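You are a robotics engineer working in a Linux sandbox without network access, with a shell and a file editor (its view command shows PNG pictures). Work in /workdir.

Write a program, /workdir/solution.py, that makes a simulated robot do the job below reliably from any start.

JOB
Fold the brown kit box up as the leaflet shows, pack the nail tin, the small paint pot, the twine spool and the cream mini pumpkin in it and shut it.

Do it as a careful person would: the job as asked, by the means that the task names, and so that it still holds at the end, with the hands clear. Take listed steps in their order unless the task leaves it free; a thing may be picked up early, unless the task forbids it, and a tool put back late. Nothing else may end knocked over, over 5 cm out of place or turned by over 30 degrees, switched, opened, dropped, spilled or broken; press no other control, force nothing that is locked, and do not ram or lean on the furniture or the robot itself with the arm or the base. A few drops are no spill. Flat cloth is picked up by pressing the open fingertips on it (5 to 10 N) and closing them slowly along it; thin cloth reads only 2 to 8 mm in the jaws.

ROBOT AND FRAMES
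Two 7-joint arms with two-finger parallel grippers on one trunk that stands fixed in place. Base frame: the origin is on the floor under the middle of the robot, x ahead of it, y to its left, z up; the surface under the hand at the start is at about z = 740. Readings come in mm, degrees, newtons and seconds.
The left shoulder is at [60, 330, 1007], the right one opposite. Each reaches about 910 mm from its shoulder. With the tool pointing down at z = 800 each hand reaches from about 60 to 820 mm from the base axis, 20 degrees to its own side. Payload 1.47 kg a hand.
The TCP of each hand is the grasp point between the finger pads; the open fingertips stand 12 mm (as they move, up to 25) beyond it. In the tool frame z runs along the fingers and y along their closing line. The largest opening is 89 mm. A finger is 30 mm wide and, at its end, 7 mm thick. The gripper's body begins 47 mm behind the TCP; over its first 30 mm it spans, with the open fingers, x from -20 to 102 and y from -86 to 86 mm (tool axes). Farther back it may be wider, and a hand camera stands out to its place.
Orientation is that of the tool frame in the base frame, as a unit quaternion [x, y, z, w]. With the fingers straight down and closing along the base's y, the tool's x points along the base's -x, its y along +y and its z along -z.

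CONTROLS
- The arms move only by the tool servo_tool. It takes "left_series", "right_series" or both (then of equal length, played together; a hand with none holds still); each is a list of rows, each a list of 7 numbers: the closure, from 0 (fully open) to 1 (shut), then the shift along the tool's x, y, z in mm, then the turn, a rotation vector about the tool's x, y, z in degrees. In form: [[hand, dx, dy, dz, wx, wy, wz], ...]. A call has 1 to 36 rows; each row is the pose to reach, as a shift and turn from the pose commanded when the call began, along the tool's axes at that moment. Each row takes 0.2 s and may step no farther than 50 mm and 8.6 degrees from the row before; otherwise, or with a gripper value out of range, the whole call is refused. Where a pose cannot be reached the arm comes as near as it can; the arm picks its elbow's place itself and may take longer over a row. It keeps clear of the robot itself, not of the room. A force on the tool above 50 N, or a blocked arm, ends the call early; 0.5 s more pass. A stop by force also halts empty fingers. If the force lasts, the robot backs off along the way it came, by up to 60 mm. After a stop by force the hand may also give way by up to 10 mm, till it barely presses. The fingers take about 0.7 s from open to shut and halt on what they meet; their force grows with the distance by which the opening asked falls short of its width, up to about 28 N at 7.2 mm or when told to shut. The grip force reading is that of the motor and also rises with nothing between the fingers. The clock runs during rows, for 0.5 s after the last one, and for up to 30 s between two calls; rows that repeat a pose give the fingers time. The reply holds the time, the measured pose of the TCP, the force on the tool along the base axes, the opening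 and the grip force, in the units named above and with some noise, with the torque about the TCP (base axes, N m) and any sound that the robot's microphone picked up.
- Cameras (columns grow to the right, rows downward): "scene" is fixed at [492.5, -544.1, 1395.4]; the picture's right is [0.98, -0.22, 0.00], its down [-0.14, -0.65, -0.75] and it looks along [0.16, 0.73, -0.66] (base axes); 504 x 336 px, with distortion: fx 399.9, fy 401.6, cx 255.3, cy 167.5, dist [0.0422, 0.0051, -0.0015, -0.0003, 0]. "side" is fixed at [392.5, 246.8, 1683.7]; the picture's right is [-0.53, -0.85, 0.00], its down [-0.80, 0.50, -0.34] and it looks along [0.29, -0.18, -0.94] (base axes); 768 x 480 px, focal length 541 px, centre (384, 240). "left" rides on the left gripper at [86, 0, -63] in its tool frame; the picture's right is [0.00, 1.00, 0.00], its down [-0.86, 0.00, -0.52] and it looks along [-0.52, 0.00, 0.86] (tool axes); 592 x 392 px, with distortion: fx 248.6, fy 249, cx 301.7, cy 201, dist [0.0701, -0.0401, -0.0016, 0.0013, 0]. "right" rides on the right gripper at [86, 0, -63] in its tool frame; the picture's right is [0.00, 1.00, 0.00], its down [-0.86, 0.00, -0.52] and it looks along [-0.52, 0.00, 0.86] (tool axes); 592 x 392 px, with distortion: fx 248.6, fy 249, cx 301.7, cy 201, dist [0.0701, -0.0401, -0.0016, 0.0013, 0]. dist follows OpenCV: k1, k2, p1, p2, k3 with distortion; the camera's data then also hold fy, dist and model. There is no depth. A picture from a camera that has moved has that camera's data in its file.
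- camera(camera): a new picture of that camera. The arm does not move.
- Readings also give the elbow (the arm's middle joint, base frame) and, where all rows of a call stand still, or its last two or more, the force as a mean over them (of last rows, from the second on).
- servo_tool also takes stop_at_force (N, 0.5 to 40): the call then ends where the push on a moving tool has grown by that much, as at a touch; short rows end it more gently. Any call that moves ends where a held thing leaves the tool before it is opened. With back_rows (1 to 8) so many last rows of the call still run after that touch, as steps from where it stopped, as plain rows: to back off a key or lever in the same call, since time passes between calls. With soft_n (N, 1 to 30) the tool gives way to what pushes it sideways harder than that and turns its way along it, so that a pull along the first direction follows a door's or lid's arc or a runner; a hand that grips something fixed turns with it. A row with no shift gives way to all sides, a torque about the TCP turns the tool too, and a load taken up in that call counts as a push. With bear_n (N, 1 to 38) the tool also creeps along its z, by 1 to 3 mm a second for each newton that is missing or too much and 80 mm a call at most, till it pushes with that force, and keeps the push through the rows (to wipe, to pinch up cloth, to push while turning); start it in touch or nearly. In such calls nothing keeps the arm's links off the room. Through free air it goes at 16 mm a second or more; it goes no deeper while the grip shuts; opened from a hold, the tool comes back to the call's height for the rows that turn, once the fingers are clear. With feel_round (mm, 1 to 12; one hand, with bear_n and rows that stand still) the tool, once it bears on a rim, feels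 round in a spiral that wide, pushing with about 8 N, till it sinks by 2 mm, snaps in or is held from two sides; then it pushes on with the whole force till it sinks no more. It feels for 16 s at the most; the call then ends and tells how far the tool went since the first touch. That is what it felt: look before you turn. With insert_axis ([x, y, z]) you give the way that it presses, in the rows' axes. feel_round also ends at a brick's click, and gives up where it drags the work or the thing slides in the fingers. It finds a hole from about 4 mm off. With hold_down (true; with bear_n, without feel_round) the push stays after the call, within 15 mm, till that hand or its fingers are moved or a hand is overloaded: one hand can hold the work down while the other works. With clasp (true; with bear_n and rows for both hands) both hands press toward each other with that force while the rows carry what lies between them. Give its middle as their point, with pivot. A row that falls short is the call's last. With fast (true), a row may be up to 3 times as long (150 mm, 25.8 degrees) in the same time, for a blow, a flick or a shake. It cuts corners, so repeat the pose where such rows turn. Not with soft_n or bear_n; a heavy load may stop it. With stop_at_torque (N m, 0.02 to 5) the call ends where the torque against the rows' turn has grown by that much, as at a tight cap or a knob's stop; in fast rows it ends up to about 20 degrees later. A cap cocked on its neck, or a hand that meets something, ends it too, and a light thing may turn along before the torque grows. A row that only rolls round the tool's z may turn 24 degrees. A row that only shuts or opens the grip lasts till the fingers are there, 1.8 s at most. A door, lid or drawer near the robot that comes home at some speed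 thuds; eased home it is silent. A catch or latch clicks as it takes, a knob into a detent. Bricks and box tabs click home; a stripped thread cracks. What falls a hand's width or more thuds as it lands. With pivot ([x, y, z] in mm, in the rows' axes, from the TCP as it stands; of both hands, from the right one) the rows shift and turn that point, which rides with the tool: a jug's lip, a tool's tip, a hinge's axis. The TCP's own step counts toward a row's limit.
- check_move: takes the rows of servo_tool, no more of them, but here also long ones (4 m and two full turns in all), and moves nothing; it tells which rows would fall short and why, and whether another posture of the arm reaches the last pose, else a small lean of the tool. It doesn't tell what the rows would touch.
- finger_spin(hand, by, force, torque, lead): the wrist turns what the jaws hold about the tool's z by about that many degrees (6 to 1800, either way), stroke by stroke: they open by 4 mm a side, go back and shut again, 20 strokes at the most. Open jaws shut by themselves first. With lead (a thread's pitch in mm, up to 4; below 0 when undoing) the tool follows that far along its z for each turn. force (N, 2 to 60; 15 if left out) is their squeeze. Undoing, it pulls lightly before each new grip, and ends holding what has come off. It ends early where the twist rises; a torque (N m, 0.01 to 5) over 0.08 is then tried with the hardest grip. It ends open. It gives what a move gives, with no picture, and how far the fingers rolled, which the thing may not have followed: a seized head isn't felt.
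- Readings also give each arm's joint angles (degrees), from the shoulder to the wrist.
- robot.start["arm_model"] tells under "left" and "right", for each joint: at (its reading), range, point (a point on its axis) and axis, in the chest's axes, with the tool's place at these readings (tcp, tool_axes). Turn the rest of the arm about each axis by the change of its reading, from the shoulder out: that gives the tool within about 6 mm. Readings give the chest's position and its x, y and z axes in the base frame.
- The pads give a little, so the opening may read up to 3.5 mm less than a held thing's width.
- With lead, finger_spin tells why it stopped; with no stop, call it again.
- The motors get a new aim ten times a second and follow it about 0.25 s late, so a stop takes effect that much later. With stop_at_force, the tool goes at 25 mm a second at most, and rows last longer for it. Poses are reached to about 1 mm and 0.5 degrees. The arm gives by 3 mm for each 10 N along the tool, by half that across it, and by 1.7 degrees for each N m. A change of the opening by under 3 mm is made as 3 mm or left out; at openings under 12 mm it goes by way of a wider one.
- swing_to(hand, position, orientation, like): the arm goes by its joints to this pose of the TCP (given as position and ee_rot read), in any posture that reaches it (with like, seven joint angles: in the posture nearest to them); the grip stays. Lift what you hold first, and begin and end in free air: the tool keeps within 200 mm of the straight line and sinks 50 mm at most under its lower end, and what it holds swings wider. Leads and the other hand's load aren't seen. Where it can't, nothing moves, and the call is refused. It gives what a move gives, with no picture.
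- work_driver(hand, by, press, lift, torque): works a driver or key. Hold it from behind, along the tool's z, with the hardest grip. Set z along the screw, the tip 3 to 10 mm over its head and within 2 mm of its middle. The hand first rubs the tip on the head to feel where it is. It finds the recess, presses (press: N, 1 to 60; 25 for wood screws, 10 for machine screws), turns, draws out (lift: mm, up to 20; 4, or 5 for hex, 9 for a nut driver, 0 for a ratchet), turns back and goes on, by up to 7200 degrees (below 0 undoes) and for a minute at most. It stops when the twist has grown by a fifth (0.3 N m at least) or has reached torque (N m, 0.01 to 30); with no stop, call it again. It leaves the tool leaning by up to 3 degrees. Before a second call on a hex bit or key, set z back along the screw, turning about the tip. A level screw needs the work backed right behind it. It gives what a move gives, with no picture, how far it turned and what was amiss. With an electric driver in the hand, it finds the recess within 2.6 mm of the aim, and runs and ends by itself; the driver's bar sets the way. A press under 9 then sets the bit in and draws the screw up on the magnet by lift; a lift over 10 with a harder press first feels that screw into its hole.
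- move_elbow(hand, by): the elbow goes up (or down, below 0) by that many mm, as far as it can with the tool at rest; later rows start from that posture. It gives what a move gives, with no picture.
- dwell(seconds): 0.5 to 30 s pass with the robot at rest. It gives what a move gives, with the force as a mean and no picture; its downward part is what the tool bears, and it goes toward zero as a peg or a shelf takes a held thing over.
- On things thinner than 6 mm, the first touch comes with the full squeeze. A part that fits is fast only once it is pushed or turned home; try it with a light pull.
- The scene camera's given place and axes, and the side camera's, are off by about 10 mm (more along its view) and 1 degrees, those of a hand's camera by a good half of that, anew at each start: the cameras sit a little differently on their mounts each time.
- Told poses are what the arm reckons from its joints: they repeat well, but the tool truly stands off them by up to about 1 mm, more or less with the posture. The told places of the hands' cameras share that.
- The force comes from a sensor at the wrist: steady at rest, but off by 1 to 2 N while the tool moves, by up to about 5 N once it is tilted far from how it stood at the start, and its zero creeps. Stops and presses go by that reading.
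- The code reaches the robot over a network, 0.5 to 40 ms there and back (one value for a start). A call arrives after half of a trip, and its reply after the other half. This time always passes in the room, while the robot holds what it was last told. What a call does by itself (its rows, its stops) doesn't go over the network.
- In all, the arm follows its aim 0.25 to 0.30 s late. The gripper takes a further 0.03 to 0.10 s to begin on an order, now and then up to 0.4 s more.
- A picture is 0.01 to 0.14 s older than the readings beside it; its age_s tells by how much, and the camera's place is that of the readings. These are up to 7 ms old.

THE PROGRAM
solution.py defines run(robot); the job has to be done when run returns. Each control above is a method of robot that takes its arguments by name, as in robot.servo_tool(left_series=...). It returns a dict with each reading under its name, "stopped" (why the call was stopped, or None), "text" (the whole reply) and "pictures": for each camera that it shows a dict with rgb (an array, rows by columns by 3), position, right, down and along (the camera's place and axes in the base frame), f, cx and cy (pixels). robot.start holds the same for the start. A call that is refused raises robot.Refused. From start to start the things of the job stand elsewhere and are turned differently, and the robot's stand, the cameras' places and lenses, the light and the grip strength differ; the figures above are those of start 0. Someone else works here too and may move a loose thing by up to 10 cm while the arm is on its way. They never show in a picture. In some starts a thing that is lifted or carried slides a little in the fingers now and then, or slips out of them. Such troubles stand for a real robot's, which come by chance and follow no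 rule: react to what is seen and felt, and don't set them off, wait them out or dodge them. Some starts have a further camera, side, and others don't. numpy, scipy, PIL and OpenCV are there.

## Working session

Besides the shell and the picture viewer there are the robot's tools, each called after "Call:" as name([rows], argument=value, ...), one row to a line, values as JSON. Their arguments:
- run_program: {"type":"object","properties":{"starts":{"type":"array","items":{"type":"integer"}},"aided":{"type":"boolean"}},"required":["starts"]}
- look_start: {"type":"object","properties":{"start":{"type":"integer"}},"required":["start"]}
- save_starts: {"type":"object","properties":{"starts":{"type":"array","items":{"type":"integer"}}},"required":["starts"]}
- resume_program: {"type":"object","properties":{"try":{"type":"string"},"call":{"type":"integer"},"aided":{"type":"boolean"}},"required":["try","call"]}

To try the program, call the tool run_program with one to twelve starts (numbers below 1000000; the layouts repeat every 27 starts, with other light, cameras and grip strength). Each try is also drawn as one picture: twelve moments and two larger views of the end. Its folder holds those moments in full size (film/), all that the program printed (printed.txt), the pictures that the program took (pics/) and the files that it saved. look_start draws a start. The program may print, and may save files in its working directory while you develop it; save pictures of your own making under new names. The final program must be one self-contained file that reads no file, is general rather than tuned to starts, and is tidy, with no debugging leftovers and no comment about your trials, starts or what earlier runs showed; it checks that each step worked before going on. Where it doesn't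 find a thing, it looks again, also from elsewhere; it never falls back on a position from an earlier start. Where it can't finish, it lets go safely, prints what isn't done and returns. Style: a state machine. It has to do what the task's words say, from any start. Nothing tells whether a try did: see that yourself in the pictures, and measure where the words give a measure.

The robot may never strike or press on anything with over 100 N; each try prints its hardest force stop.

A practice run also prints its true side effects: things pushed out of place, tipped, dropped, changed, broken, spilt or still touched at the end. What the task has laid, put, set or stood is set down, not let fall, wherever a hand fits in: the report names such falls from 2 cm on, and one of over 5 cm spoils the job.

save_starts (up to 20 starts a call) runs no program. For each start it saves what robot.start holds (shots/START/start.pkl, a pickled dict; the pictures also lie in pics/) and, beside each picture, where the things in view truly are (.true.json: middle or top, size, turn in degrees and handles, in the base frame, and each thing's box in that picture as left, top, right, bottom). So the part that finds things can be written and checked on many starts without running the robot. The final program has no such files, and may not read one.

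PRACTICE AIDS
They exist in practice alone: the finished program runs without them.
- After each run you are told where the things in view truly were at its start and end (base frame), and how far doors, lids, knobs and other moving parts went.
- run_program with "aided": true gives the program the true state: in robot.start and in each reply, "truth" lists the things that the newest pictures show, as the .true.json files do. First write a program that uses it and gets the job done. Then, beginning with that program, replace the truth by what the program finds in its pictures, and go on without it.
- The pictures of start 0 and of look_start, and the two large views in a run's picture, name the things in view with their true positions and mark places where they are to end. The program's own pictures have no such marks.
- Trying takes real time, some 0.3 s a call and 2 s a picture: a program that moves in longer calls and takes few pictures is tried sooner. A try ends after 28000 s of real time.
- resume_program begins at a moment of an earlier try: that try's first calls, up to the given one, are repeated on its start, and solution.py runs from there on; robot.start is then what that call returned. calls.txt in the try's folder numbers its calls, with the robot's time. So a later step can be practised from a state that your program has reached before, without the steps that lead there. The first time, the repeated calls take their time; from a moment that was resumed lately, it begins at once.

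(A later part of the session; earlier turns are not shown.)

Call:
run_program(starts=[30,31,32,33,35,36,37,38], aided=true)

```text
start 30: the program ran to its end; ended at 680 s after 423 calls; force stops 0; side effects: kit nails was dropped, not set down; picture: runs/067_start30/film.png
truly, at the start (base frame, mm): brown kit box middle [609.0, -6.0, 741.0], turned -5.0 degrees; nail tin middle [789.0, 147.0, 753.0], turned -27.0 degrees; brown kit box inside top [609.0, -4.0, 743.0], turned -5.0 degrees; small paint pot middle [821.0, 68.0, 757.0], turned 71.0 degrees; twine spool middle [809.0, -97.0, 757.0], turned -164.0 degrees; cream mini pumpkin middle [758.0, -210.0, 758.0], turned 36.0 degrees; brown kit box left front ear middle [488.0, -102.0, 741.0], turned to -0.0 degrees (shut 90.0, open 0.0); brown kit box left lid wing middle [529.0, 212.0, 741.0], turned to 0.0 degrees (shut 90.0, open 0.0); brown kit box left back ear middle [509.0, 110.0, 741.0], turned to 0.0 degrees (shut 90.0, open 0.0); brown kit box inner wall middle [593.0, -165.0, 741.0], turned to 0.0 degrees (shut 90.0, open 0.0); brown kit box wall top middle [596.0, -138.0, 741.0], turned to -0.0 degrees (shut 90.0, open 0.0); brown kit box front wall middle [598.0, -111.0, 741.0], turned to -0.0 degrees (shut 90.0, open 0.0); brown kit box left side middle [498.0, 5.0, 741.0], turned to 0.0 degrees (shut 90.0, open 0.0); brown kit box lid middle [628.0, 200.0, 741.0], turned to 0.0 degrees (shut 90.0, open 0.0); brown kit box back wall middle [619.0, 100.0, 741.0], turned to -0.0 degrees (shut 90.0, open 0.0); brown kit box lid flap middle [638.0, 295.0, 741.0], turned to 0.0 degrees (shut 90.0, open 0.0)
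truly, at the end (base frame, mm): brown kit box middle [504.0, -64.0, 741.0], turned -2.0 degrees; nail tin middle [658.0, -499.0, 765.0], turned -91.0 degrees; brown kit box inside top [504.0, -62.0, 743.0], turned -2.0 degrees; small paint pot middle [544.0, -28.0, 761.0], turned 134.0 degrees; twine spool middle [473.0, -31.0, 766.0], turned -1.0 degrees; cream mini pumpkin middle [758.0, -210.0, 758.0], turned 36.0 degrees; brown kit box left lid wing middle [422.0, 145.0, 773.0], turned to 69.1 degrees (shut 90.0, open 0.0); brown kit box left back ear middle [447.0, 13.0, 766.0], turned to 95.4 degrees (shut 90.0, open 0.0); brown kit box left side middle [417.0, -62.0, 766.0], turned to 88.9 degrees (shut 90.0, open 0.0); brown kit box wall top middle [502.0, -143.0, 790.0], turned to 82.2 degrees (shut 90.0, open 0.0); brown kit box left front ear middle [444.0, -141.0, 766.0], turned to 89.6 degrees (shut 90.0, open 0.0); brown kit box lid middle [511.0, 141.0, 755.0], turned to -1.7 degrees (shut 90.0, open 0.0); brown kit box front wall middle [502.0, -146.0, 766.0], turned to 89.4 degrees (shut 90.0, open 0.0); brown kit box inner wall middle [502.0, -139.0, 767.0], turned to 96.8 degrees (shut 90.0, open 0.0); brown kit box back wall middle [508.0, 41.0, 745.0], turned to 7.4 degrees (shut 90.0, open 0.0); brown kit box lid flap middle [513.0, 219.0, 783.0], turned to 79.3 degrees (shut 90.0, open 0.0)
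truly, parts that move: brown kit box left front ear turns from 90 (shut) to 0 (open) degrees: -0 at the start, -3.6 to 146.1 on the way, 89.6 at the end; brown kit box left lid wing turns from 90 (shut) to 0 (open) degrees: 0 at the start, -0.1 to 127.1 on the way, 69.1 at the end; brown kit box left back ear turns from 90 (shut) to 0 (open) degrees: 0 at the start, -3.5 to 167.9 on the way, 95.4 at the end; brown kit box inner wall turns from 90 (shut) to 0 (open) degrees: 0 at the start, 0 to 111.1 on the way, 96.8 at the end; brown kit box wall top turns from 90 (shut) to 0 (open) degrees: -0 at the start, -0 to 84.4 on the way, 82.2 at the end; brown kit box front wall turns from 90 (shut) to 0 (open) degrees: -0 at the start, -0 to 90.1 on the way, 89.4 at the end; brown kit box left side turns from 90 (shut) to 0 (open) degrees: 0 at the start, 0 to 136.2 on the way, 88.9 at the end; brown kit box lid turns from 90 (shut) to 0 (open) degrees: 0 at the start, -1.9 to 14.7 on the way, -1.7 at the end

start 31: the program ran to its end; ended at 753 s after 467 calls; force stops 0; side effects: kit nails was dropped, not set down; kit twine was dropped, not set down; kit pumpkin was dropped, not set down; nail tin was let fall 8 cm into its place; twine spool was let fall 6 cm into its place; cream mini pumpkin was let fall 6 cm into its place; picture: runs/067_start31/film.png
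truly, at the start (base frame, mm): brown kit box middle [588.0, 112.0, 741.0], turned 175.0 degrees; nail tin middle [755.0, 387.0, 753.0], turned -47.0 degrees; brown kit box inside top [588.0, 110.0, 743.0], turned 175.0 degrees; small paint pot middle [804.0, 223.0, 757.0], turned -28.0 degrees; twine spool middle [806.0, 101.0, 757.0], turned -81.0 degrees; cream mini pumpkin middle [781.0, -18.0, 758.0], turned 113.0 degrees; brown kit box right lid wing middle [471.0, -89.0, 741.0], turned to 0.0 degrees (shut 90.0, open 0.0); brown kit box right front ear middle [486.0, 228.0, 741.0], turned to -0.0 degrees (shut 90.0, open 0.0); brown kit box right back ear middle [469.0, 16.0, 741.0], turned to 0.0 degrees (shut 90.0, open 0.0); brown kit box lid middle [571.0, -94.0, 741.0], turned to 0.0 degrees (shut 90.0, open 0.0); brown kit box back wall middle [579.0, 7.0, 741.0], turned to -0.0 degrees (shut 90.0, open 0.0); brown kit box right side middle [478.0, 121.0, 741.0], turned to 0.0 degrees (shut 90.0, open 0.0); brown kit box wall top middle [599.0, 245.0, 741.0], turned to -0.0 degrees (shut 90.0, open 0.0); brown kit box front wall middle [596.0, 218.0, 741.0], turned to -0.0 degrees (shut 90.0, open 0.0); brown kit box inner wall middle [601.0, 272.0, 741.0], turned to 0.0 degrees (shut 90.0, open 0.0); brown kit box lid flap middle [564.0, -189.0, 741.0], turned to 0.0 degrees (shut 90.0, open 0.0)
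truly, at the end (base frame, mm): brown kit box middle [506.0, 71.0, 741.0], turned 179.0 degrees; brown kit box inside top [506.0, 70.0, 743.0], turned 179.0 degrees; brown kit box wall top middle [507.0, 150.0, 790.0], turned to 80.0 degrees (shut 90.0, open 0.0); brown kit box lid flap middle [507.0, 143.0, 769.0], turned to 89.6 degrees (shut 90.0, open 0.0); brown kit box front wall middle [507.0, 153.0, 766.0], turned to 89.5 degrees (shut 90.0, open 0.0); brown kit box inner wall middle [507.0, 146.0, 767.0], turned to 99.0 degrees (shut 90.0, open 0.0); brown kit box lid middle [506.0, 66.0, 789.0], turned to 90.6 degrees (shut 90.0, open 0.0); brown kit box back wall middle [504.0, -10.0, 766.0], turned to 89.8 degrees (shut 90.0, open 0.0); brown kit box left lid wing middle [588.0, 68.0, 770.0], turned to 87.7 degrees (shut 90.0, open 0.0); brown kit box left side middle [592.0, 70.0, 766.0], turned to 89.2 degrees (shut 90.0, open 0.0); brown kit box right lid wing middle [423.0, 71.0, 770.0], turned to 87.7 degrees (shut 90.0, open 0.0); brown kit box right side middle [419.0, 73.0, 766.0], turned to 89.5 degrees (shut 90.0, open 0.0); napkin holder middle [580.0, -455.0, 774.0], turned -90.0 degrees; kit box leaflet middle [965.0, 97.0, 873.0], turned -91.0 degrees
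truly, parts that move: brown kit box right lid wing turns from 90 (shut) to 0 (open) degrees: 0 at the start, 0 to 126.4 on the way, 87.7 at the end; brown kit box right front ear turns from 90 (shut) to 0 (open) degrees: -0 at the start, -4.1 to 146.1 on the way, 89.6 at the end; brown kit box right back ear turns from 90 (shut) to 0 (open) degrees: 0 at the start, -4.1 to 162.8 on the way, 91.5 at the end; brown kit box lid turns from 90 (shut) to 0 (open) degrees: 0 at the start, -1.8 to 90.6 on the way, 90.6 at the end; brown kit box back wall turns from 90 (shut) to 0 (open) degrees: -0 at the start, -0.5 to 90.7 on the way, 89.8 at the end; brown kit box right side turns from 90 (shut) to 0 (open) degrees: 0 at the start, 0 to 136.5 on the way, 89.5 at the end; brown kit box wall top turns from 90 (shut) to 0 (open) degrees: -0 at the start, -0 to 82.4 on the way, 80 at the end; brown kit box front wall turns from 90 (shut) to 0 (open) degrees: -0 at the start, -0 to 90.1 on the way, 89.5 at the end

start 32: the program ran to its end; ended at 748 s after 476 calls; force stops 0; side effects: kit nails was dropped, not set down; nail tin was let fall 8 cm into its place; picture: runs/067_start32/film.png
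truly, at the start (base frame, mm): brown kit box middle [613.0, 75.0, 741.0], turned 162.0 degrees; nail tin middle [801.0, 246.0, 753.0], turned 151.0 degrees; brown kit box inside top [613.0, 73.0, 743.0], turned 162.0 degrees; small paint pot middle [773.0, -63.0, 757.0], turned 14.0 degrees; twine spool middle [743.0, -185.0, 757.0], turned 129.0 degrees; cream mini pumpkin middle [855.0, -82.0, 758.0], turned -141.0 degrees; brown kit box lid flap middle [518.0, -212.0, 741.0], turned to 0.0 degrees (shut 90.0, open 0.0); brown kit box left lid wing middle [643.0, -156.0, 741.0], turned to 0.0 degrees (shut 90.0, open 0.0); brown kit box lid middle [548.0, -121.0, 741.0], turned to 0.0 degrees (shut 90.0, open 0.0); brown kit box right lid wing middle [452.0, -93.0, 741.0], turned to 0.0 degrees (shut 90.0, open 0.0); brown kit box left back ear middle [685.0, -60.0, 741.0], turned to 0.0 degrees (shut 90.0, open 0.0); brown kit box back wall middle [580.0, -26.0, 741.0], turned to -0.0 degrees (shut 90.0, open 0.0); brown kit box right front ear middle [542.0, 211.0, 741.0], turned to -0.0 degrees (shut 90.0, open 0.0); brown kit box right side middle [508.0, 109.0, 741.0], turned to 0.0 degrees (shut 90.0, open 0.0); brown kit box right back ear middle [475.0, 9.0, 741.0], turned to 0.0 degrees (shut 90.0, open 0.0); brown kit box front wall middle [646.0, 175.0, 741.0], turned to -0.0 degrees (shut 90.0, open 0.0)
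truly, at the end (base frame, mm): brown kit box middle [508.0, 68.0, 741.0], turned -180.0 degrees; brown kit box inside top [508.0, 67.0, 743.0], turned -180.0 degrees; brown kit box wall top middle [508.0, 147.0, 790.0], turned to 79.6 degrees (shut 90.0, open 0.0); brown kit box lid flap middle [508.0, 140.0, 770.0], turned to 90.1 degrees (shut 90.0, open 0.0); brown kit box front wall middle [508.0, 150.0, 766.0], turned to 89.5 degrees (shut 90.0, open 0.0); brown kit box inner wall middle [508.0, 143.0, 767.0], turned to 99.4 degrees (shut 90.0, open 0.0); brown kit box lid middle [508.0, 63.0, 789.0], turned to 90.1 degrees (shut 90.0, open 0.0); brown kit box back wall middle [508.0, -13.0, 766.0], turned to 89.9 degrees (shut 90.0, open 0.0); brown kit box left lid wing middle [590.0, 67.0, 771.0], turned to 87.6 degrees (shut 90.0, open 0.0); brown kit box left side middle [595.0, 69.0, 766.0], turned to 89.1 degrees (shut 90.0, open 0.0); brown kit box right lid wing middle [425.0, 66.0, 771.0], turned to 87.8 degrees (shut 90.0, open 0.0); brown kit box right side middle [421.0, 68.0, 766.0], turned to 89.7 degrees (shut 90.0, open 0.0); stake side middle [635.0, 500.0, 769.0], turned -90.0 degrees; wheel rack middle [635.0, 530.0, 748.0], turned -90.0 degrees; large wheel middle [577.0, 560.0, 775.0], turned 180.0 degrees; small wheel middle [687.0, 560.0, 769.0], turned 0.0 degrees
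truly, parts that move: brown kit box lid flap turns from 90 (shut) to 0 (open) degrees: 0 at the start, 0 to 139.6 on the way, 90.1 at the end; brown kit box left lid wing turns from 90 (shut) to 0 (open) degrees: 0 at the start, 0 to 126.9 on the way, 87.6 at the end; brown kit box lid turns from 90 (shut) to 0 (open) degrees: 0 at the start, -1.7 to 90.1 on the way, 90.1 at the end; brown kit box right lid wing turns from 90 (shut) to 0 (open) degrees: 0 at the start, -0.6 to 126.6 on the way, 87.8 at the end; brown kit box left back ear turns from 90 (shut) to 0 (open) degrees: 0 at the start, -1.9 to 169.8 on the way, 93.6 at the end; brown kit box back wall turns from 90 (shut) to 0 (open) degrees: -0 at the start, -0.7 to 90.8 on the way, 89.9 at the end; brown kit box right front ear turns from 90 (shut) to 0 (open) degrees: -0 at the start, -0.4 to 146.5 on the way, 89.6 at the end; brown kit box right side turns from 90 (shut) to 0 (open) degrees: 0 at the start, 0 to 134.3 on the way, 89.7 at the end

start 33: the program ran to its end; ended at 1241 s after 768 calls; force stops 0; side effects: kit nails was dropped, not set down; nail tin was let fall 6 cm into its place; picture: runs/067_start33/film.png
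truly, at the start (base frame, mm): brown kit box middle [575.0, 189.0, 741.0], turned 164.0 degrees; nail tin middle [814.0, 194.0, 753.0], turned -35.0 degrees; brown kit box inside top [575.0, 187.0, 743.0], turned 164.0 degrees; small paint pot middle [691.0, -50.0, 757.0], turned 160.0 degrees; twine spool middle [781.0, 76.0, 757.0], turned -11.0 degrees; cream mini pumpkin middle [810.0, -169.0, 758.0], turned 17.0 degrees; brown kit box lid flap middle [493.0, -102.0, 741.0], turned to 0.0 degrees (shut 90.0, open 0.0); brown kit box lid middle [519.0, -10.0, 741.0], turned to 0.0 degrees (shut 90.0, open 0.0); brown kit box right lid wing middle [421.0, 15.0, 741.0], turned to 0.0 degrees (shut 90.0, open 0.0); brown kit box left lid wing middle [615.0, -40.0, 741.0], turned to 0.0 degrees (shut 90.0, open 0.0); brown kit box right side middle [469.0, 219.0, 741.0], turned to 0.0 degrees (shut 90.0, open 0.0); brown kit box back wall middle [546.0, 87.0, 741.0], turned to -0.0 degrees (shut 90.0, open 0.0); brown kit box right back ear middle [440.0, 118.0, 741.0], turned to 0.0 degrees (shut 90.0, open 0.0); brown kit box right front ear middle [498.0, 322.0, 741.0], turned to -0.0 degrees (shut 90.0, open 0.0); brown kit box left back ear middle [653.0, 57.0, 741.0], turned to 0.0 degrees (shut 90.0, open 0.0); brown kit box front wall middle [604.0, 290.0, 741.0], turned to -0.0 degrees (shut 90.0, open 0.0)
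truly, at the end (base frame, mm): brown kit box middle [514.0, 69.0, 741.0], turned -177.0 degrees; nail tin middle [628.0, 100.0, 753.0], turned -78.0 degrees; brown kit box inside top [514.0, 68.0, 743.0], turned -177.0 degrees; small paint pot middle [552.0, 93.0, 761.0], turned -111.0 degrees; twine spool middle [476.0, 15.0, 765.0], turned -85.0 degrees; cream mini pumpkin middle [552.0, 37.0, 760.0], turned -89.0 degrees; brown kit box left side middle [601.0, 75.0, 766.0], turned to 88.7 degrees (shut 90.0, open 0.0); brown kit box wall top middle [509.0, 148.0, 790.0], turned to 80.2 degrees (shut 90.0, open 0.0); brown kit box left back ear middle [579.0, -2.0, 766.0], turned to 97.7 degrees (shut 90.0, open 0.0); brown kit box inner wall middle [510.0, 144.0, 767.0], turned to 98.8 degrees (shut 90.0, open 0.0); brown kit box front wall middle [509.0, 151.0, 766.0], turned to 89.5 degrees (shut 90.0, open 0.0); brown kit box back wall middle [520.0, -36.0, 744.0], turned to 6.7 degrees (shut 90.0, open 0.0); brown kit box right back ear middle [459.0, -11.0, 766.0], turned to 91.4 degrees (shut 90.0, open 0.0); brown kit box right side middle [427.0, 64.0, 766.0], turned to 88.9 degrees (shut 90.0, open 0.0); brown kit box left lid wing middle [614.0, -132.0, 773.0], turned to 71.8 degrees (shut 90.0, open 0.0); brown kit box lid middle [526.0, -136.0, 755.0], turned to -0.8 degrees (shut 90.0, open 0.0)
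truly, parts that move: brown kit box lid flap turns from 90 (shut) to 0 (open) degrees: 0 at the start, 0 to 139.5 on the way, 79.3 at the end; brown kit box lid turns from 90 (shut) to 0 (open) degrees: 0 at the start, -2.7 to 14.5 on the way, -0.8 at the end; brown kit box right lid wing turns from 90 (shut) to 0 (open) degrees: 0 at the start, -0.7 to 126.2 on the way, 57 at the end; brown kit box left lid wing turns from 90 (shut) to 0 (open) degrees: 0 at the start, 0 to 127 on the way, 71.8 at the end; brown kit box right side turns from 90 (shut) to 0 (open) degrees: 0 at the start, 0 to 136.3 on the way, 88.9 at the end; brown kit box back wall turns from 90 (shut) to 0 (open) degrees: -0 at the start, -0.9 to 33.8 on the way, 6.7 at the end; brown kit box right back ear turns from 90 (shut) to 0 (open) degrees: 0 at the start, -3.8 to 170.5 on the way, 91.4 at the end; brown kit box right front ear turns from 90 (shut) to 0 (open) degrees: -0 at the start, -3.8 to 146.2 on the way, 89.6 at the end

start 35: the program ran to its end; ended at 1126 s after 729 calls; force stops 3, the hardest at 72 N; side effects: kit pumpkin was dropped, not set down; cream mini pumpkin was let fall 9 cm into its place; picture: runs/067_start35/film.png
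truly, at the start (base frame, mm): brown kit box middle [548.0, 202.0, 741.0], turned 2.0 degrees; nail tin middle [794.0, 368.0, 753.0], turned 85.0 degrees; brown kit box inside top [548.0, 204.0, 743.0], turned 2.0 degrees; small paint pot middle [758.0, 76.0, 757.0], turned -85.0 degrees; twine spool middle [691.0, -97.0, 757.0], turned 120.0 degrees; cream mini pumpkin middle [739.0, 244.0, 758.0], turned 45.0 degrees; large wheel middle [527.0, 660.0, 775.0], turned 180.0 degrees; linchpin block middle [470.0, 820.0, 748.0], turned -90.0 degrees; napkin holder middle [580.0, -505.0, 774.0], turned -90.0 degrees; stake side middle [585.0, 600.0, 769.0], turned -90.0 degrees; wheel rack middle [585.0, 630.0, 748.0], turned -90.0 degrees; brown kit box left lid wing middle [440.0, 408.0, 741.0], turned to 0.0 degrees (shut 90.0, open 0.0); brown kit box lid flap middle [537.0, 504.0, 741.0], turned to 0.0 degrees (shut 90.0, open 0.0); small wheel middle [637.0, 660.0, 769.0], turned 0.0 degrees; wagon bed middle [658.0, 820.0, 805.0], turned -90.0 degrees; brown kit box lid middle [540.0, 409.0, 741.0], turned to 0.0 degrees (shut 90.0, open 0.0)
truly, at the end (base frame, mm): brown kit box middle [419.0, -270.0, 741.0], turned -10.0 degrees; nail tin middle [389.0, -229.0, 756.0], turned 88.0 degrees; brown kit box inside top [419.0, -269.0, 743.0], turned -10.0 degrees; small paint pot middle [464.0, -245.0, 761.0], turned -34.0 degrees; twine spool middle [386.0, -281.0, 766.0], turned 171.0 degrees; cream mini pumpkin middle [458.0, -321.0, 761.0], turned 48.0 degrees; brown kit box lid flap middle [466.0, -9.0, 828.0], turned to 79.6 degrees (shut 90.0, open 0.0); brown kit box right lid wing middle [541.0, -94.0, 796.0], turned to 70.9 degrees (shut 90.0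, open 0.0); brown kit box lid middle [455.0, -74.0, 779.0], turned to 13.3 degrees (shut 90.0, open 0.0); brown kit box left lid wing middle [364.0, -61.0, 795.0], turned to 57.5 degrees (shut 90.0, open 0.0); brown kit box back wall middle [438.0, -167.0, 745.0], turned to 9.4 degrees (shut 90.0, open 0.0); brown kit box right back ear middle [491.0, -209.0, 765.0], turned to 99.3 degrees (shut 90.0, open 0.0); kit box leaflet middle [975.0, 102.0, 873.0], turned -89.0 degrees; brown kit box left back ear middle [373.0, -185.0, 766.0], turned to 95.7 degrees (shut 90.0, open 0.0); stake side middle [585.0, 600.0, 769.0], turned -90.0 degrees
truly, parts that move: brown kit box left lid wing turns from 90 (shut) to 0 (open) degrees: 0 at the start, -1 to 127.1 on the way, 57.5 at the end; brown kit box lid flap turns from 90 (shut) to 0 (open) degrees: 0 at the start, -0.1 to 139.8 on the way, 79.6 at the end; brown kit box lid turns from 90 (shut) to 0 (open) degrees: 0 at the start, -3.6 to 38.2 on the way, 13.3 at the end; brown kit box back wall turns from 90 (shut) to 0 (open) degrees: -0 at the start, -1.1 to 90.7 on the way, 9.4 at the end; brown kit box left back ear turns from 90 (shut) to 0 (open) degrees: 0 at the start, -4.5 to 169 on the way, 95.7 at the end; brown kit box right back ear turns from 90 (shut) to 0 (open) degrees: 0 at the start, -0.8 to 172 on the way, 99.3 at the end; brown kit box right lid wing turns from 90 (shut) to 0 (open) degrees: 0 at the start, 0 to 125.6 on the way, 70.9 at the end; brown kit box left side turns from 90 (shut) to 0 (open) degrees: 0 at the start, 0 to 136.7 on the way, 89.1 at the end

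start 36: the program ran to its end; ended at 762 s after 477 calls; force stops 0; side effects: none; picture: runs/067_start36/film.png
truly, at the start (base frame, mm): brown kit box middle [580.0, 142.0, 741.0], turned -170.0 degrees; nail tin middle [751.0, 357.0, 753.0], turned 110.0 degrees; brown kit box inside top [580.0, 140.0, 743.0], turned -170.0 degrees; small paint pot middle [819.0, -66.0, 757.0], turned -114.0 degrees; twine spool middle [807.0, 36.0, 757.0], turned 106.0 degrees; cream mini pumpkin middle [792.0, 194.0, 758.0], turned -35.0 degrees; brown kit box right front ear middle [451.0, 228.0, 741.0], turned to -0.0 degrees (shut 90.0, open 0.0); brown kit box right back ear middle [490.0, 18.0, 741.0], turned to 0.0 degrees (shut 90.0, open 0.0); brown kit box right lid wing middle [519.0, -82.0, 741.0], turned to 0.0 degrees (shut 90.0, open 0.0); brown kit box right side middle [471.0, 122.0, 741.0], turned to 0.0 degrees (shut 90.0, open 0.0); brown kit box inner wall middle [551.0, 299.0, 741.0], turned to 0.0 degrees (shut 90.0, open 0.0); brown kit box wall top middle [556.0, 273.0, 741.0], turned to -0.0 degrees (shut 90.0, open 0.0); brown kit box front wall middle [560.0, 246.0, 741.0], turned to -0.0 degrees (shut 90.0, open 0.0); brown kit box back wall middle [599.0, 38.0, 741.0], turned to -0.0 degrees (shut 90.0, open 0.0); brown kit box lid middle [617.0, -61.0, 741.0], turned to 0.0 degrees (shut 90.0, open 0.0); brown kit box lid flap middle [634.0, -155.0, 741.0], turned to 0.0 degrees (shut 90.0, open 0.0)
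truly, at the end (base frame, mm): brown kit box inside top [507.0, 68.0, 743.0], turned 180.0 degrees; brown kit box wall top middle [507.0, 148.0, 790.0], turned to 80.9 degrees (shut 90.0, open 0.0); brown kit box front wall middle [507.0, 151.0, 766.0], turned to 89.5 degrees (shut 90.0, open 0.0); brown kit box inner wall middle [507.0, 144.0, 767.0], turned to 98.1 degrees (shut 90.0, open 0.0); brown kit box lid flap middle [507.0, 141.0, 767.0], turned to 89.8 degrees (shut 90.0, open 0.0); brown kit box lid middle [507.0, 65.0, 788.0], turned to 90.5 degrees (shut 90.0, open 0.0); brown kit box back wall middle [507.0, -12.0, 766.0], turned to 90.6 degrees (shut 90.0, open 0.0); brown kit box left lid wing middle [590.0, 67.0, 770.0], turned to 87.7 degrees (shut 90.0, open 0.0); brown kit box left side middle [594.0, 69.0, 766.0], turned to 89.4 degrees (shut 90.0, open 0.0); brown kit box right lid wing middle [424.0, 68.0, 770.0], turned to 87.8 degrees (shut 90.0, open 0.0); brown kit box right side middle [421.0, 70.0, 766.0], turned to 89.7 degrees (shut 90.0, open 0.0); napkin holder middle [580.0, -455.0, 774.0], turned -90.0 degrees; kit box leaflet middle [974.0, 150.0, 873.0], turned -90.0 degrees
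truly, parts that move: brown kit box right front ear turns from 90 (shut) to 0 (open) degrees: -0 at the start, -0.3 to 145.9 on the way, 89.6 at the end; brown kit box right back ear turns from 90 (shut) to 0 (open) degrees: 0 at the start, 0 to 164.3 on the way, 95 at the end; brown kit box right lid wing turns from 90 (shut) to 0 (open) degrees: 0 at the start, 0 to 126.5 on the way, 87.8 at the end; brown kit box right side turns from 90 (shut) to 0 (open) degrees: 0 at the start, 0 to 133.6 on the way, 89.7 at the end; brown kit box inner wall turns from 90 (shut) to 0 (open) degrees: 0 at the start, 0 to 111.1 on the way, 98.1 at the end; brown kit box wall top turns from 90 (shut) to 0 (open) degrees: -0 at the start, -0 to 83.4 on the way, 80.9 at the end; brown kit box front wall turns from 90 (shut) to 0 (open) degrees: -0 at the start, -0 to 90.2 on the way, 89.5 at the end; brown kit box back wall turns from 90 (shut) to 0 (open) degrees: -0 at the start, -0.5 to 90.7 on the way, 90.6 at the end

start 37: the program ran to its end; ended at 744 s after 469 calls; force stops 0; side effects: none; picture: runs/067_start37/film.png
truly, at the start (base frame, mm): brown kit box middle [592.0, 137.0, 741.0], turned -178.0 degrees; nail tin middle [716.0, 389.0, 753.0], turned -177.0 degrees; brown kit box inside top [592.0, 135.0, 743.0], turned -178.0 degrees; small paint pot middle [806.0, 219.0, 757.0], turned -99.0 degrees; twine spool middle [792.0, -3.0, 757.0], turned -166.0 degrees; cream mini pumpkin middle [830.0, -107.0, 758.0], turned 157.0 degrees; brown kit box right lid wing middle [497.0, -75.0, 741.0], turned to 0.0 degrees (shut 90.0, open 0.0); brown kit box lid flap middle [600.0, -165.0, 741.0], turned to 0.0 degrees (shut 90.0, open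 0.0); brown kit box lid middle [598.0, -69.0, 741.0], turned to 0.0 degrees (shut 90.0, open 0.0); brown kit box right back ear middle [484.0, 29.0, 741.0], turned to 0.0 degrees (shut 90.0, open 0.0); brown kit box back wall middle [595.0, 31.0, 741.0], turned to -0.0 degrees (shut 90.0, open 0.0); brown kit box right front ear middle [478.0, 241.0, 741.0], turned to -0.0 degrees (shut 90.0, open 0.0); brown kit box left lid wing middle [698.0, -69.0, 741.0], turned to 0.0 degrees (shut 90.0, open 0.0); brown kit box right side middle [481.0, 134.0, 741.0], turned to 0.0 degrees (shut 90.0, open 0.0); brown kit box inner wall middle [587.0, 297.0, 741.0], turned to 0.0 degrees (shut 90.0, open 0.0); brown kit box wall top middle [588.0, 270.0, 741.0], turned to -0.0 degrees (shut 90.0, open 0.0)
truly, at the end (base frame, mm): brown kit box inside top [496.0, 69.0, 743.0], turned -177.0 degrees; brown kit box wall top middle [492.0, 149.0, 790.0], turned to 83.1 degrees (shut 90.0, open 0.0); brown kit box front wall middle [492.0, 152.0, 766.0], turned to 89.4 degrees (shut 90.0, open 0.0); brown kit box lid flap middle [493.0, 142.0, 768.0], turned to 89.7 degrees (shut 90.0, open 0.0); brown kit box inner wall middle [492.0, 145.0, 767.0], turned to 96.0 degrees (shut 90.0, open 0.0); brown kit box lid middle [496.0, 66.0, 789.0], turned to 90.5 degrees (shut 90.0, open 0.0); brown kit box back wall middle [500.0, -11.0, 766.0], turned to 90.1 degrees (shut 90.0, open 0.0); brown kit box left lid wing middle [579.0, 72.0, 770.0], turned to 87.7 degrees (shut 90.0, open 0.0); brown kit box left side middle [583.0, 75.0, 766.0], turned to 89.2 degrees (shut 90.0, open 0.0); brown kit box right lid wing middle [413.0, 65.0, 770.0], turned to 87.8 degrees (shut 90.0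, open 0.0); brown kit box right side middle [409.0, 66.0, 766.0], turned to 89.9 degrees (shut 90.0, open 0.0); napkin holder middle [580.0, -455.0, 774.0], turned -90.0 degrees; kit box leaflet middle [974.0, 150.0, 873.0], turned -90.0 degrees
truly, parts that move: brown kit box right lid wing turns from 90 (shut) to 0 (open) degrees: 0 at the start, -0.1 to 126.6 on the way, 87.8 at the end; brown kit box lid flap turns from 90 (shut) to 0 (open) degrees: 0 at the start, 0 to 139.5 on the way, 89.7 at the end; brown kit box lid turns from 90 (shut) to 0 (open) degrees: 0 at the start, -1.5 to 90.5 on the way, 90.5 at the end; brown kit box right back ear turns from 90 (shut) to 0 (open) degrees: 0 at the start, 0 to 168.3 on the way, 92.1 at the end; brown kit box back wall turns from 90 (shut) to 0 (open) degrees: -0 at the start, -0.7 to 90.8 on the way, 90.1 at the end; brown kit box right front ear turns from 90 (shut) to 0 (open) degrees: -0 at the start, -0.4 to 146.5 on the way, 89.6 at the end; brown kit box left lid wing turns from 90 (shut) to 0 (open) degrees: 0 at the start, 0 to 126.5 on the way, 87.7 at the end; brown kit box right side turns from 90 (shut) to 0 (open) degrees: 0 at the start, 0 to 133.4 on the way, 89.9 at the end

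start 38: the program ran to its end; ended at 816 s after 488 calls; force stops 0; side effects: kit twine was dropped, not set down; kit pumpkin was dropped, not set down; twine spool was let fall 7 cm into its place; cream mini pumpkin was let fall 7 cm into its place; picture: runs/067_start38/film.png
truly, at the start (base frame, mm): brown kit box middle [626.0, 138.0, 741.0], turned 176.0 degrees; nail tin middle [862.0, 126.0, 753.0], turned 128.0 degrees; brown kit box inside top [626.0, 137.0, 743.0], turned 176.0 degrees; small paint pot middle [818.0, -27.0, 757.0], turned 43.0 degrees; twine spool middle [838.0, -103.0, 757.0], turned 112.0 degrees; cream mini pumpkin middle [808.0, -196.0, 758.0], turned -117.0 degrees; brown kit box right side middle [515.0, 145.0, 741.0], turned to 0.0 degrees (shut 90.0, open 0.0); brown kit box right front ear middle [522.0, 253.0, 741.0], turned to -0.0 degrees (shut 90.0, open 0.0); brown kit box front wall middle [633.0, 244.0, 741.0], turned to -0.0 degrees (shut 90.0, open 0.0); brown kit box wall top middle [634.0, 271.0, 741.0], turned to -0.0 degrees (shut 90.0, open 0.0); brown kit box right back ear middle [509.0, 40.0, 741.0], turned to 0.0 degrees (shut 90.0, open 0.0); brown kit box inner wall middle [636.0, 298.0, 741.0], turned to 0.0 degrees (shut 90.0, open 0.0); brown kit box back wall middle [619.0, 33.0, 741.0], turned to -0.0 degrees (shut 90.0, open 0.0); brown kit box left side middle [736.0, 131.0, 741.0], turned to 0.0 degrees (shut 90.0, open 0.0); brown kit box left front ear middle [743.0, 238.0, 741.0], turned to -0.0 degrees (shut 90.0, open 0.0); brown kit box right lid wing middle [512.0, -64.0, 741.0], turned to 0.0 degrees (shut 90.0, open 0.0)
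truly, at the end (base frame, mm): brown kit box inside top [517.0, 75.0, 743.0], turned 175.0 degrees; brown kit box wall top middle [524.0, 155.0, 789.0], turned to 94.4 degrees (shut 90.0, open 0.0); brown kit box lid flap middle [523.0, 148.0, 770.0], turned to 90.5 degrees (shut 90.0, open 0.0); brown kit box front wall middle [524.0, 158.0, 766.0], turned to 89.4 degrees (shut 90.0, open 0.0); brown kit box inner wall middle [524.0, 151.0, 765.0], turned to 84.7 degrees (shut 90.0, open 0.0); brown kit box lid middle [517.0, 72.0, 789.0], turned to 89.7 degrees (shut 90.0, open 0.0); brown kit box back wall middle [510.0, -5.0, 766.0], turned to 90.4 degrees (shut 90.0, open 0.0); brown kit box left lid wing middle [599.0, 68.0, 771.0], turned to 87.8 degrees (shut 90.0, open 0.0); brown kit box left side middle [603.0, 69.0, 766.0], turned to 89.7 degrees (shut 90.0, open 0.0); brown kit box right lid wing middle [434.0, 82.0, 771.0], turned to 87.8 degrees (shut 90.0, open 0.0); brown kit box right side middle [431.0, 84.0, 766.0], turned to 89.9 degrees (shut 90.0, open 0.0); stake side middle [635.0, 500.0, 769.0], turned -90.0 degrees; wheel rack middle [635.0, 530.0, 748.0], turned -90.0 degrees; large wheel middle [577.0, 560.0, 775.0], turned 180.0 degrees; small wheel middle [687.0, 560.0, 769.0], turned 0.0 degrees; wagon pumpkin middle [795.0, 530.0, 766.0], turned -90.0 degrees
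truly, parts that move: brown kit box right side turns from 90 (shut) to 0 (open) degrees: 0 at the start, 0 to 133.8 on the way, 89.9 at the end; brown kit box right front ear turns from 90 (shut) to 0 (open) degrees: -0 at the start, -0.4 to 146 on the way, 89.6 at the end; brown kit box front wall turns from 90 (shut) to 0 (open) degrees: -0 at the start, -0 to 90.1 on the way, 89.4 at the end; brown kit box wall top turns from 90 (shut) to 0 (open) degrees: -0 at the start, -0 to 94.5 on the way, 94.4 at the end; brown kit box right back ear turns from 90 (shut) to 0 (open) degrees: 0 at the start, 0 to 169.1 on the way, 94.1 at the end; brown kit box inner wall turns from 90 (shut) to 0 (open) degrees: 0 at the start, 0 to 110.9 on the way, 84.7 at the end; brown kit box back wall turns from 90 (shut) to 0 (open) degrees: -0 at the start, -0.7 to 90.7 on the way, 90.4 at the end; brown kit box left side turns from 90 (shut) to 0 (open) degrees: 0 at the start, 0 to 135.1 on the way, 89.7 at the end
```

```bash
cd /workdir; for s in 30 31 32 33; do echo "== $s"; awk '/DROP/{p=1} p' runs/067_start$s/log.txt | grep -v " look\| things\|touch True\|heard" | cut -c1-170 | sed 's/cream mini //; s/small paint //' | head -48; done
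```

```text
== 30
  419s #253 DROP pot wall at [634.3 -77.1] tilt 52
Trouble in place: dropped on purpose
  445s #273 above t pot 0.57>0.65 uv[109. -10.] L0 bNone | e1.9 foot0 t0 y133
  445s #273 plans t pot:('r', 0, 0, 40, 12, 0, 0)
  465s #285 DROP twine spool box at [ 526.6 -102.4] tilt 57
Trouble in place: dropped on purpose
  495s #305 above t pot 0.54>0.59 uv[110. -11.] L0 bNone | e1.9 foot0 t0 y133
  502s #308 above spool 0.55>0.56 uv[-32.  -6.] L6 b30 | e1.2 foot-6 t90 y32
  502s #308 plans t pot:('r', 0, 0, 40, 12, 0, 0) spool:('r', 30, 0, 45, 12, 0, 0)
  527s #321 packed twine spool right [30  0 45 12  0  0] at[-37.  34.] off [ 2.5 -1.3] z[734.0, 797.0] t90
  527s #321 plans t pot:('r', 0, 0, 40, 12, 0, 0)
  549s #333 DROP nail tin wall at [ 630.6 -112.9] tilt 66
Trouble in place: dropped on purpose
  574s #353 above l tin 0.42>0.47 uv[109.  -8.] L0 bNone | e426.2 foot-11 t87 y179
  582s #356 above t pot 0.43>0.40 uv[ 254. -138.] L21 bNone | e196.2 foot0 t0 y135
  586s #359 above t pot 0.32>0.27 uv[-15.  25.] L33 b90 | e129.7 foot0 t0 y135
  590s #362 above t pot 0.29>0.25 uv[-55.  72.] L0 b135 | e183.0 foot0 t0 y135
  590s #362 plans l tin:('r', -1, 0, 49, 12, 0, 0) t pot:None
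  618s #374 packed nail tin right [-1  0 49 12  0  0] at[37. 34.] off [ 126.3 -465.1] z[729.0, 800.0] t87
  618s #374 plans t pot:None
Trouble in choose: the fingers can't get at the pumpkin and the pot
  641s #392 above t pot 0.43>0.40 uv[ 254. -137.] L21 bNone | e277.4 foot3 t0 y44
  644s #395 above t pot 0.29>0.30 uv[77.  9.] L33 b0 | e47.7 foot3 t0 y44
  646s #398 above t pot 0.30>0.26 uv[-17.  26.] L30 b90 | e56.0 foot3 t0 y44
  646s #398 plans t pot:None
Trouble in choose: the fingers can't get at the pumpkin and the pot
  667s #415 above t pot 0.44>0.39 uv[ 254. -137.] L21 bNone | e277.4 foot3 t0 y44
  670s #418 above t pot 0.30>0.29 uv[78. 31.] L39 b0 | e39.9 foot3 t0 y44
  676s #421 above t pot 0.30>0.21 uv[-110.  153.] L6 b30 | e188.0 foot3 t0 y44
  676s #421 plans t pot:None
Trouble in choose: the fingers can't get at the pumpkin and the pot
Not done: packing, shutting the box. Not in the box: pot, pumpkin.
== 31
  419s #253 DROP pumpkin box at [517.8  59.2] tilt 58
Trouble in place: dropped on purpose
  442s #273 above mpkin 0.58>0.71 uv[-59.  -9.] L9 bNone | e2.0 foot-8 t147 y71
  442s #273 plans mpkin:('l', -3, 0, 45, 12, 0, 0)
  465s #286 packed pumpkin left [-3  0 45 12  0  0] at[-37.  34.] off [-1.5 -2.6] z[732.0, 787.0] t147
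  465s #286 plans 
  484s #298 DROP twine spool box at [523.5  64.1] tilt 60
Trouble in place: dropped on purpose
  508s #318 above spool 0.54>0.53 uv[ -9. -14.] L3 b150 | e0.1 foot-6 t90 y153
  508s #318 plans spool:('r', 405, 0, 44, 12, 0, 0)
  532s #330 packed twine spool right [405   0  44  12   0   0] at[-37. -22.] off [-0.2  5.5] z[736.0, 795.0] t90
  532s #330 plans 
  554s #342 DROP pot wall at [629.5  65.4] tilt 66
Trouble in place: dropped on purpose
  580s #362 above t pot 0.55>0.58 uv[160.  -6.] L0 b0 | e2.6 foot-9 t87 y3
  580s #362 plans t pot:('l', 0, 0, 40, 12, 0, 0)
  602s #374 DROP nail tin box at [536.9  86.4] tilt 80
Trouble in place: dropped on purpose
  625s #394 above l tin 0.66>0.65 uv[ 36. -12.] L3 bNone | e1.8 foot3 t0 y3
  630s #397 above t pot 0.55>0.54 uv[161.  -7.] L0 b0 | e1.7 foot-9 t87 y3
  630s #397 plans l tin:('r', 0, 0, 49, 12, 0, 0) t pot:('l', 0, 0, 40, 12, 0, 0)
  657s #409 packed nail tin right [ 0  0 49 12  0  0] at[ 37. -22.] off [-0.2  0.1] z[743.0, 769.0] t0
  657s #409 plans t pot:('l', 0, 0, 40, 12, 0, 0)
  686s #423 packed pot left [ 0  0 40 12  0  0] at[37. 34.] off [-0.1 -1.9] z[734.0, 791.0] t87
  686s #423 plans 
The box is folded, packed and shut.
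== 32
  436s #270 DROP pumpkin mat at [701.6  18.8] tilt 46
Trouble in place: dropped on purpose
  460s #290 above mpkin 0.52>0.67 uv[164.  12.] L6 bNone | e2.5 foot-11 t147 y137
  460s #290 plans mpkin:('l', -24, 0, 45, 12, 0, 0)
  479s #301 DROP pot box at [535.8  70. ] tilt 56
Trouble in place: dropped on purpose
  503s #321 above t pot 0.59>0.60 uv[23. -5.] L3 bNone | e0.4 foot3 t0 y112
  507s #324 above mpkin 0.51>0.65 uv[164.  12.] L6 bNone | e2.5 foot-11 t147 y137
  507s #324 plans t pot:('l', -29, 0, 40, 12, 0, 0) mpkin:('l', -24, 0, 45, 12, 0, 0)
  530s #337 packed pot left [-29   0  40  12   0   0] at[-37.  34.] off [-0.3 -0.8] z[743.0, 778.0] t0
  530s #337 plans mpkin:('l', -24, 0, 45, 12, 0, 0)
  550s #349 DROP nail tin box at [570.7  25.2] tilt 68
Trouble in place: dropped on purpose
  576s #369 above l tin 0.45>0.47 uv[58. 45.] L3 bNone | e0.7 foot3 t0 y37
  580s #372 above mpkin 0.52>0.64 uv[163.  13.] L6 bNone | e3.9 foot-11 t147 y137
  580s #372 plans l tin:None mpkin:('l', -24, 0, 45, 12, 0, 0)
  580s #372 LEFT nail tin
  602s #383 DROP twine spool box at [541.7  74.5] tilt 61
Trouble in place: dropped on purpose
  627s #403 above spool 0.61>0.56 uv[10.  9.] L3 b45 | e1.7 foot-6 t90 y43
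  632s #406 above mpkin 0.51>0.67 uv[163.  12.] L6 bNone | e2.5 foot-11 t147 y137
  632s #406 plans spool:('l', 360, 0, 56, 12, 0, 0) mpkin:('l', -24, 0, 45, 12, 0, 0)
  656s #419 packed twine spool left [360   0  56  12   0   0] at[-37. -22.] off [ 2.4 -2.1] z[734.0, 797.0] t90
  656s #419 plans mpkin:('l', -24, 0, 45, 12, 0, 0)
  680s #432 packed pumpkin left [-24   0  45  12   0   0] at[ 37. -22.] off [ 0.4 -1.5] z[732.0, 787.0] t147
  680s #432 plans 
The box is folded, packed and shut.
== 33
  437s #266 DROP nail tin wall at [631.4 101.1] tilt 64
Trouble in place: dropped on purpose
  462s #286 above l tin 0.42>0.54 uv[124. -34.] L0 bNone | e2.2 foot0 t0 y14
  462s #286 plans l tin:('l', -7, 0, 49, 12, 0, 0)
  481s #298 DROP twine spool box at [545.6  59.9] tilt 64
Trouble in place: dropped on purpose
  507s #318 above l tin 0.41>0.52 uv[124. -35.] L0 bNone | e2.2 foot0 t0 y14
  514s #321 above spool 0.51>0.54 uv[10. -3.] L0 b165 | e2.2 foot-3 t90 y163
  514s #321 plans l tin:('l', -7, 0, 49, 12, 0, 0) spool:('r', 420, 0, 44, 12, 0, 0)
  539s #333 packed twine spool right [420   0  44  12   0   0] at[-37. -22.] off [ 0.5 -1.5] z[737.0, 794.0] t90
  539s #333 plans l tin:('l', -7, 0, 49, 12, 0, 0)
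!! 560 dropping:1775 the right forearm leant on something, up to 12 N
  560s #345 DROP pumpkin wall at [633.8  51.5] tilt 64
Trouble in place: dropped on purpose
  583s #365 above l tin 0.49>0.56 uv[115. -26.] L0 bNone | e2.2 foot0 t0 y14
  589s #368 above mpkin 0.55>0.62 uv[ 315. -107.] L3 bNone | e1.9 foot-14 t147 y76
  589s #368 plans l tin:('l', 3, 0, 49, 12, 0, 0) mpkin:('l', -10, 22, 45, 12, 0, 0)
Trouble in place: the pumpkin touches too early
  645s #400 above l tin 0.50>0.58 uv[116. -27.] L0 bNone | e1.4 foot0 t0 y14
  648s #403 above mpkin 0.52>0.59 uv[ 315. -107.] L6 bNone | e1.8 foot-14 t147 y77
  648s #403 plans l tin:('l', 3, 0, 49, 12, 0, 0) mpkin:('l', -10, 20, 45, 12, 0, 0)
  675s #416 packed pumpkin left [-10  20  45  12   0   0] at[37. 34.] off [-1.5 -0.8] z[729.0, 791.0] t147
  675s #416 plans l tin:('l', 3, 0, 49, 12, 0, 0)
!! 694 dropping:1775 right hand out of reach, approached as far as the arm can: row 4 (row 4: the arm is stretched; short by 41.0 mm and 4.0 degrees)
Trouble in place: a pose is out of reach
  722s #450 above l tin 0.49>0.55 uv[116. -26.] L0 bNone | e2.2 foot0 t0 y14
  730s #453 above t pot 0.46>0.54 uv[171. 129.] L0 bNone | e0.6 foot0 t0 y70
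  730s #453 plans l tin:('l', 3, 0, 49, 12, 0, 0) t pot:('r', 3, 2, 40, 12, 0, 0)
  755s #466 packed pot right [ 3  2 40 12  0  0] at[ 37. -22.] off [0.7 0.2] z[743.0, 778.0] t0
  755s #466 plans l tin:('l', 3, 0, 49, 12, 0, 0)
Trouble in place: the nail tin touches too early
  809s #499 above l tin 0.47>0.55 uv[117. -24.] L0 bNone | e0.8 foot0 t0 y13
  809s #499 plans l tin:('r', 3, 8, 49, 12, 0, 0)
Trouble in place: the nail tin touches too early
  861s #531 above l tin 0.47>0.56 uv[115. -25.] L0 bNone | e1.8 foot0 t0 y13
  861s #531 plans l tin:('l', 3, 0, 49, 12, 0, 0)
Trouble in place: the nail tin touches too early
  915s #565 above l tin 0.50>0.57 uv[115. -24.] L0 bNone | e0.4 foot0 t0 y13
  915s #565 plans l tin:('r', 3, 8, 49, 12, 0, 0)
Trouble in place: the nail tin touches too early
  965s #597 above l tin 0.50>0.59 uv[114. -24.] L0 bNone | e2.3 foot0 t0 y13
  965s #597 plans l tin:('r', 3, 6, 49, 12, 0, 0)
Trouble in place: the nail tin touches too early
  1017s #629 above l tin 0.49>0.57 uv[113. -24.] L0 bNone | e1.5 foot0 t0 y13
  1017s #629 plans l tin:('l', 3, 0, 49, 12, 0, 0)
Trouble in place: the nail tin touches too early
  1068s #662 above l tin 0.51>0.57 uv[114. -23.] L0 bNone | e1.1 foot0 t0 y13
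  1068s #662 plans l tin:('r', 3, 6, 49, 12, 0, 0)
```

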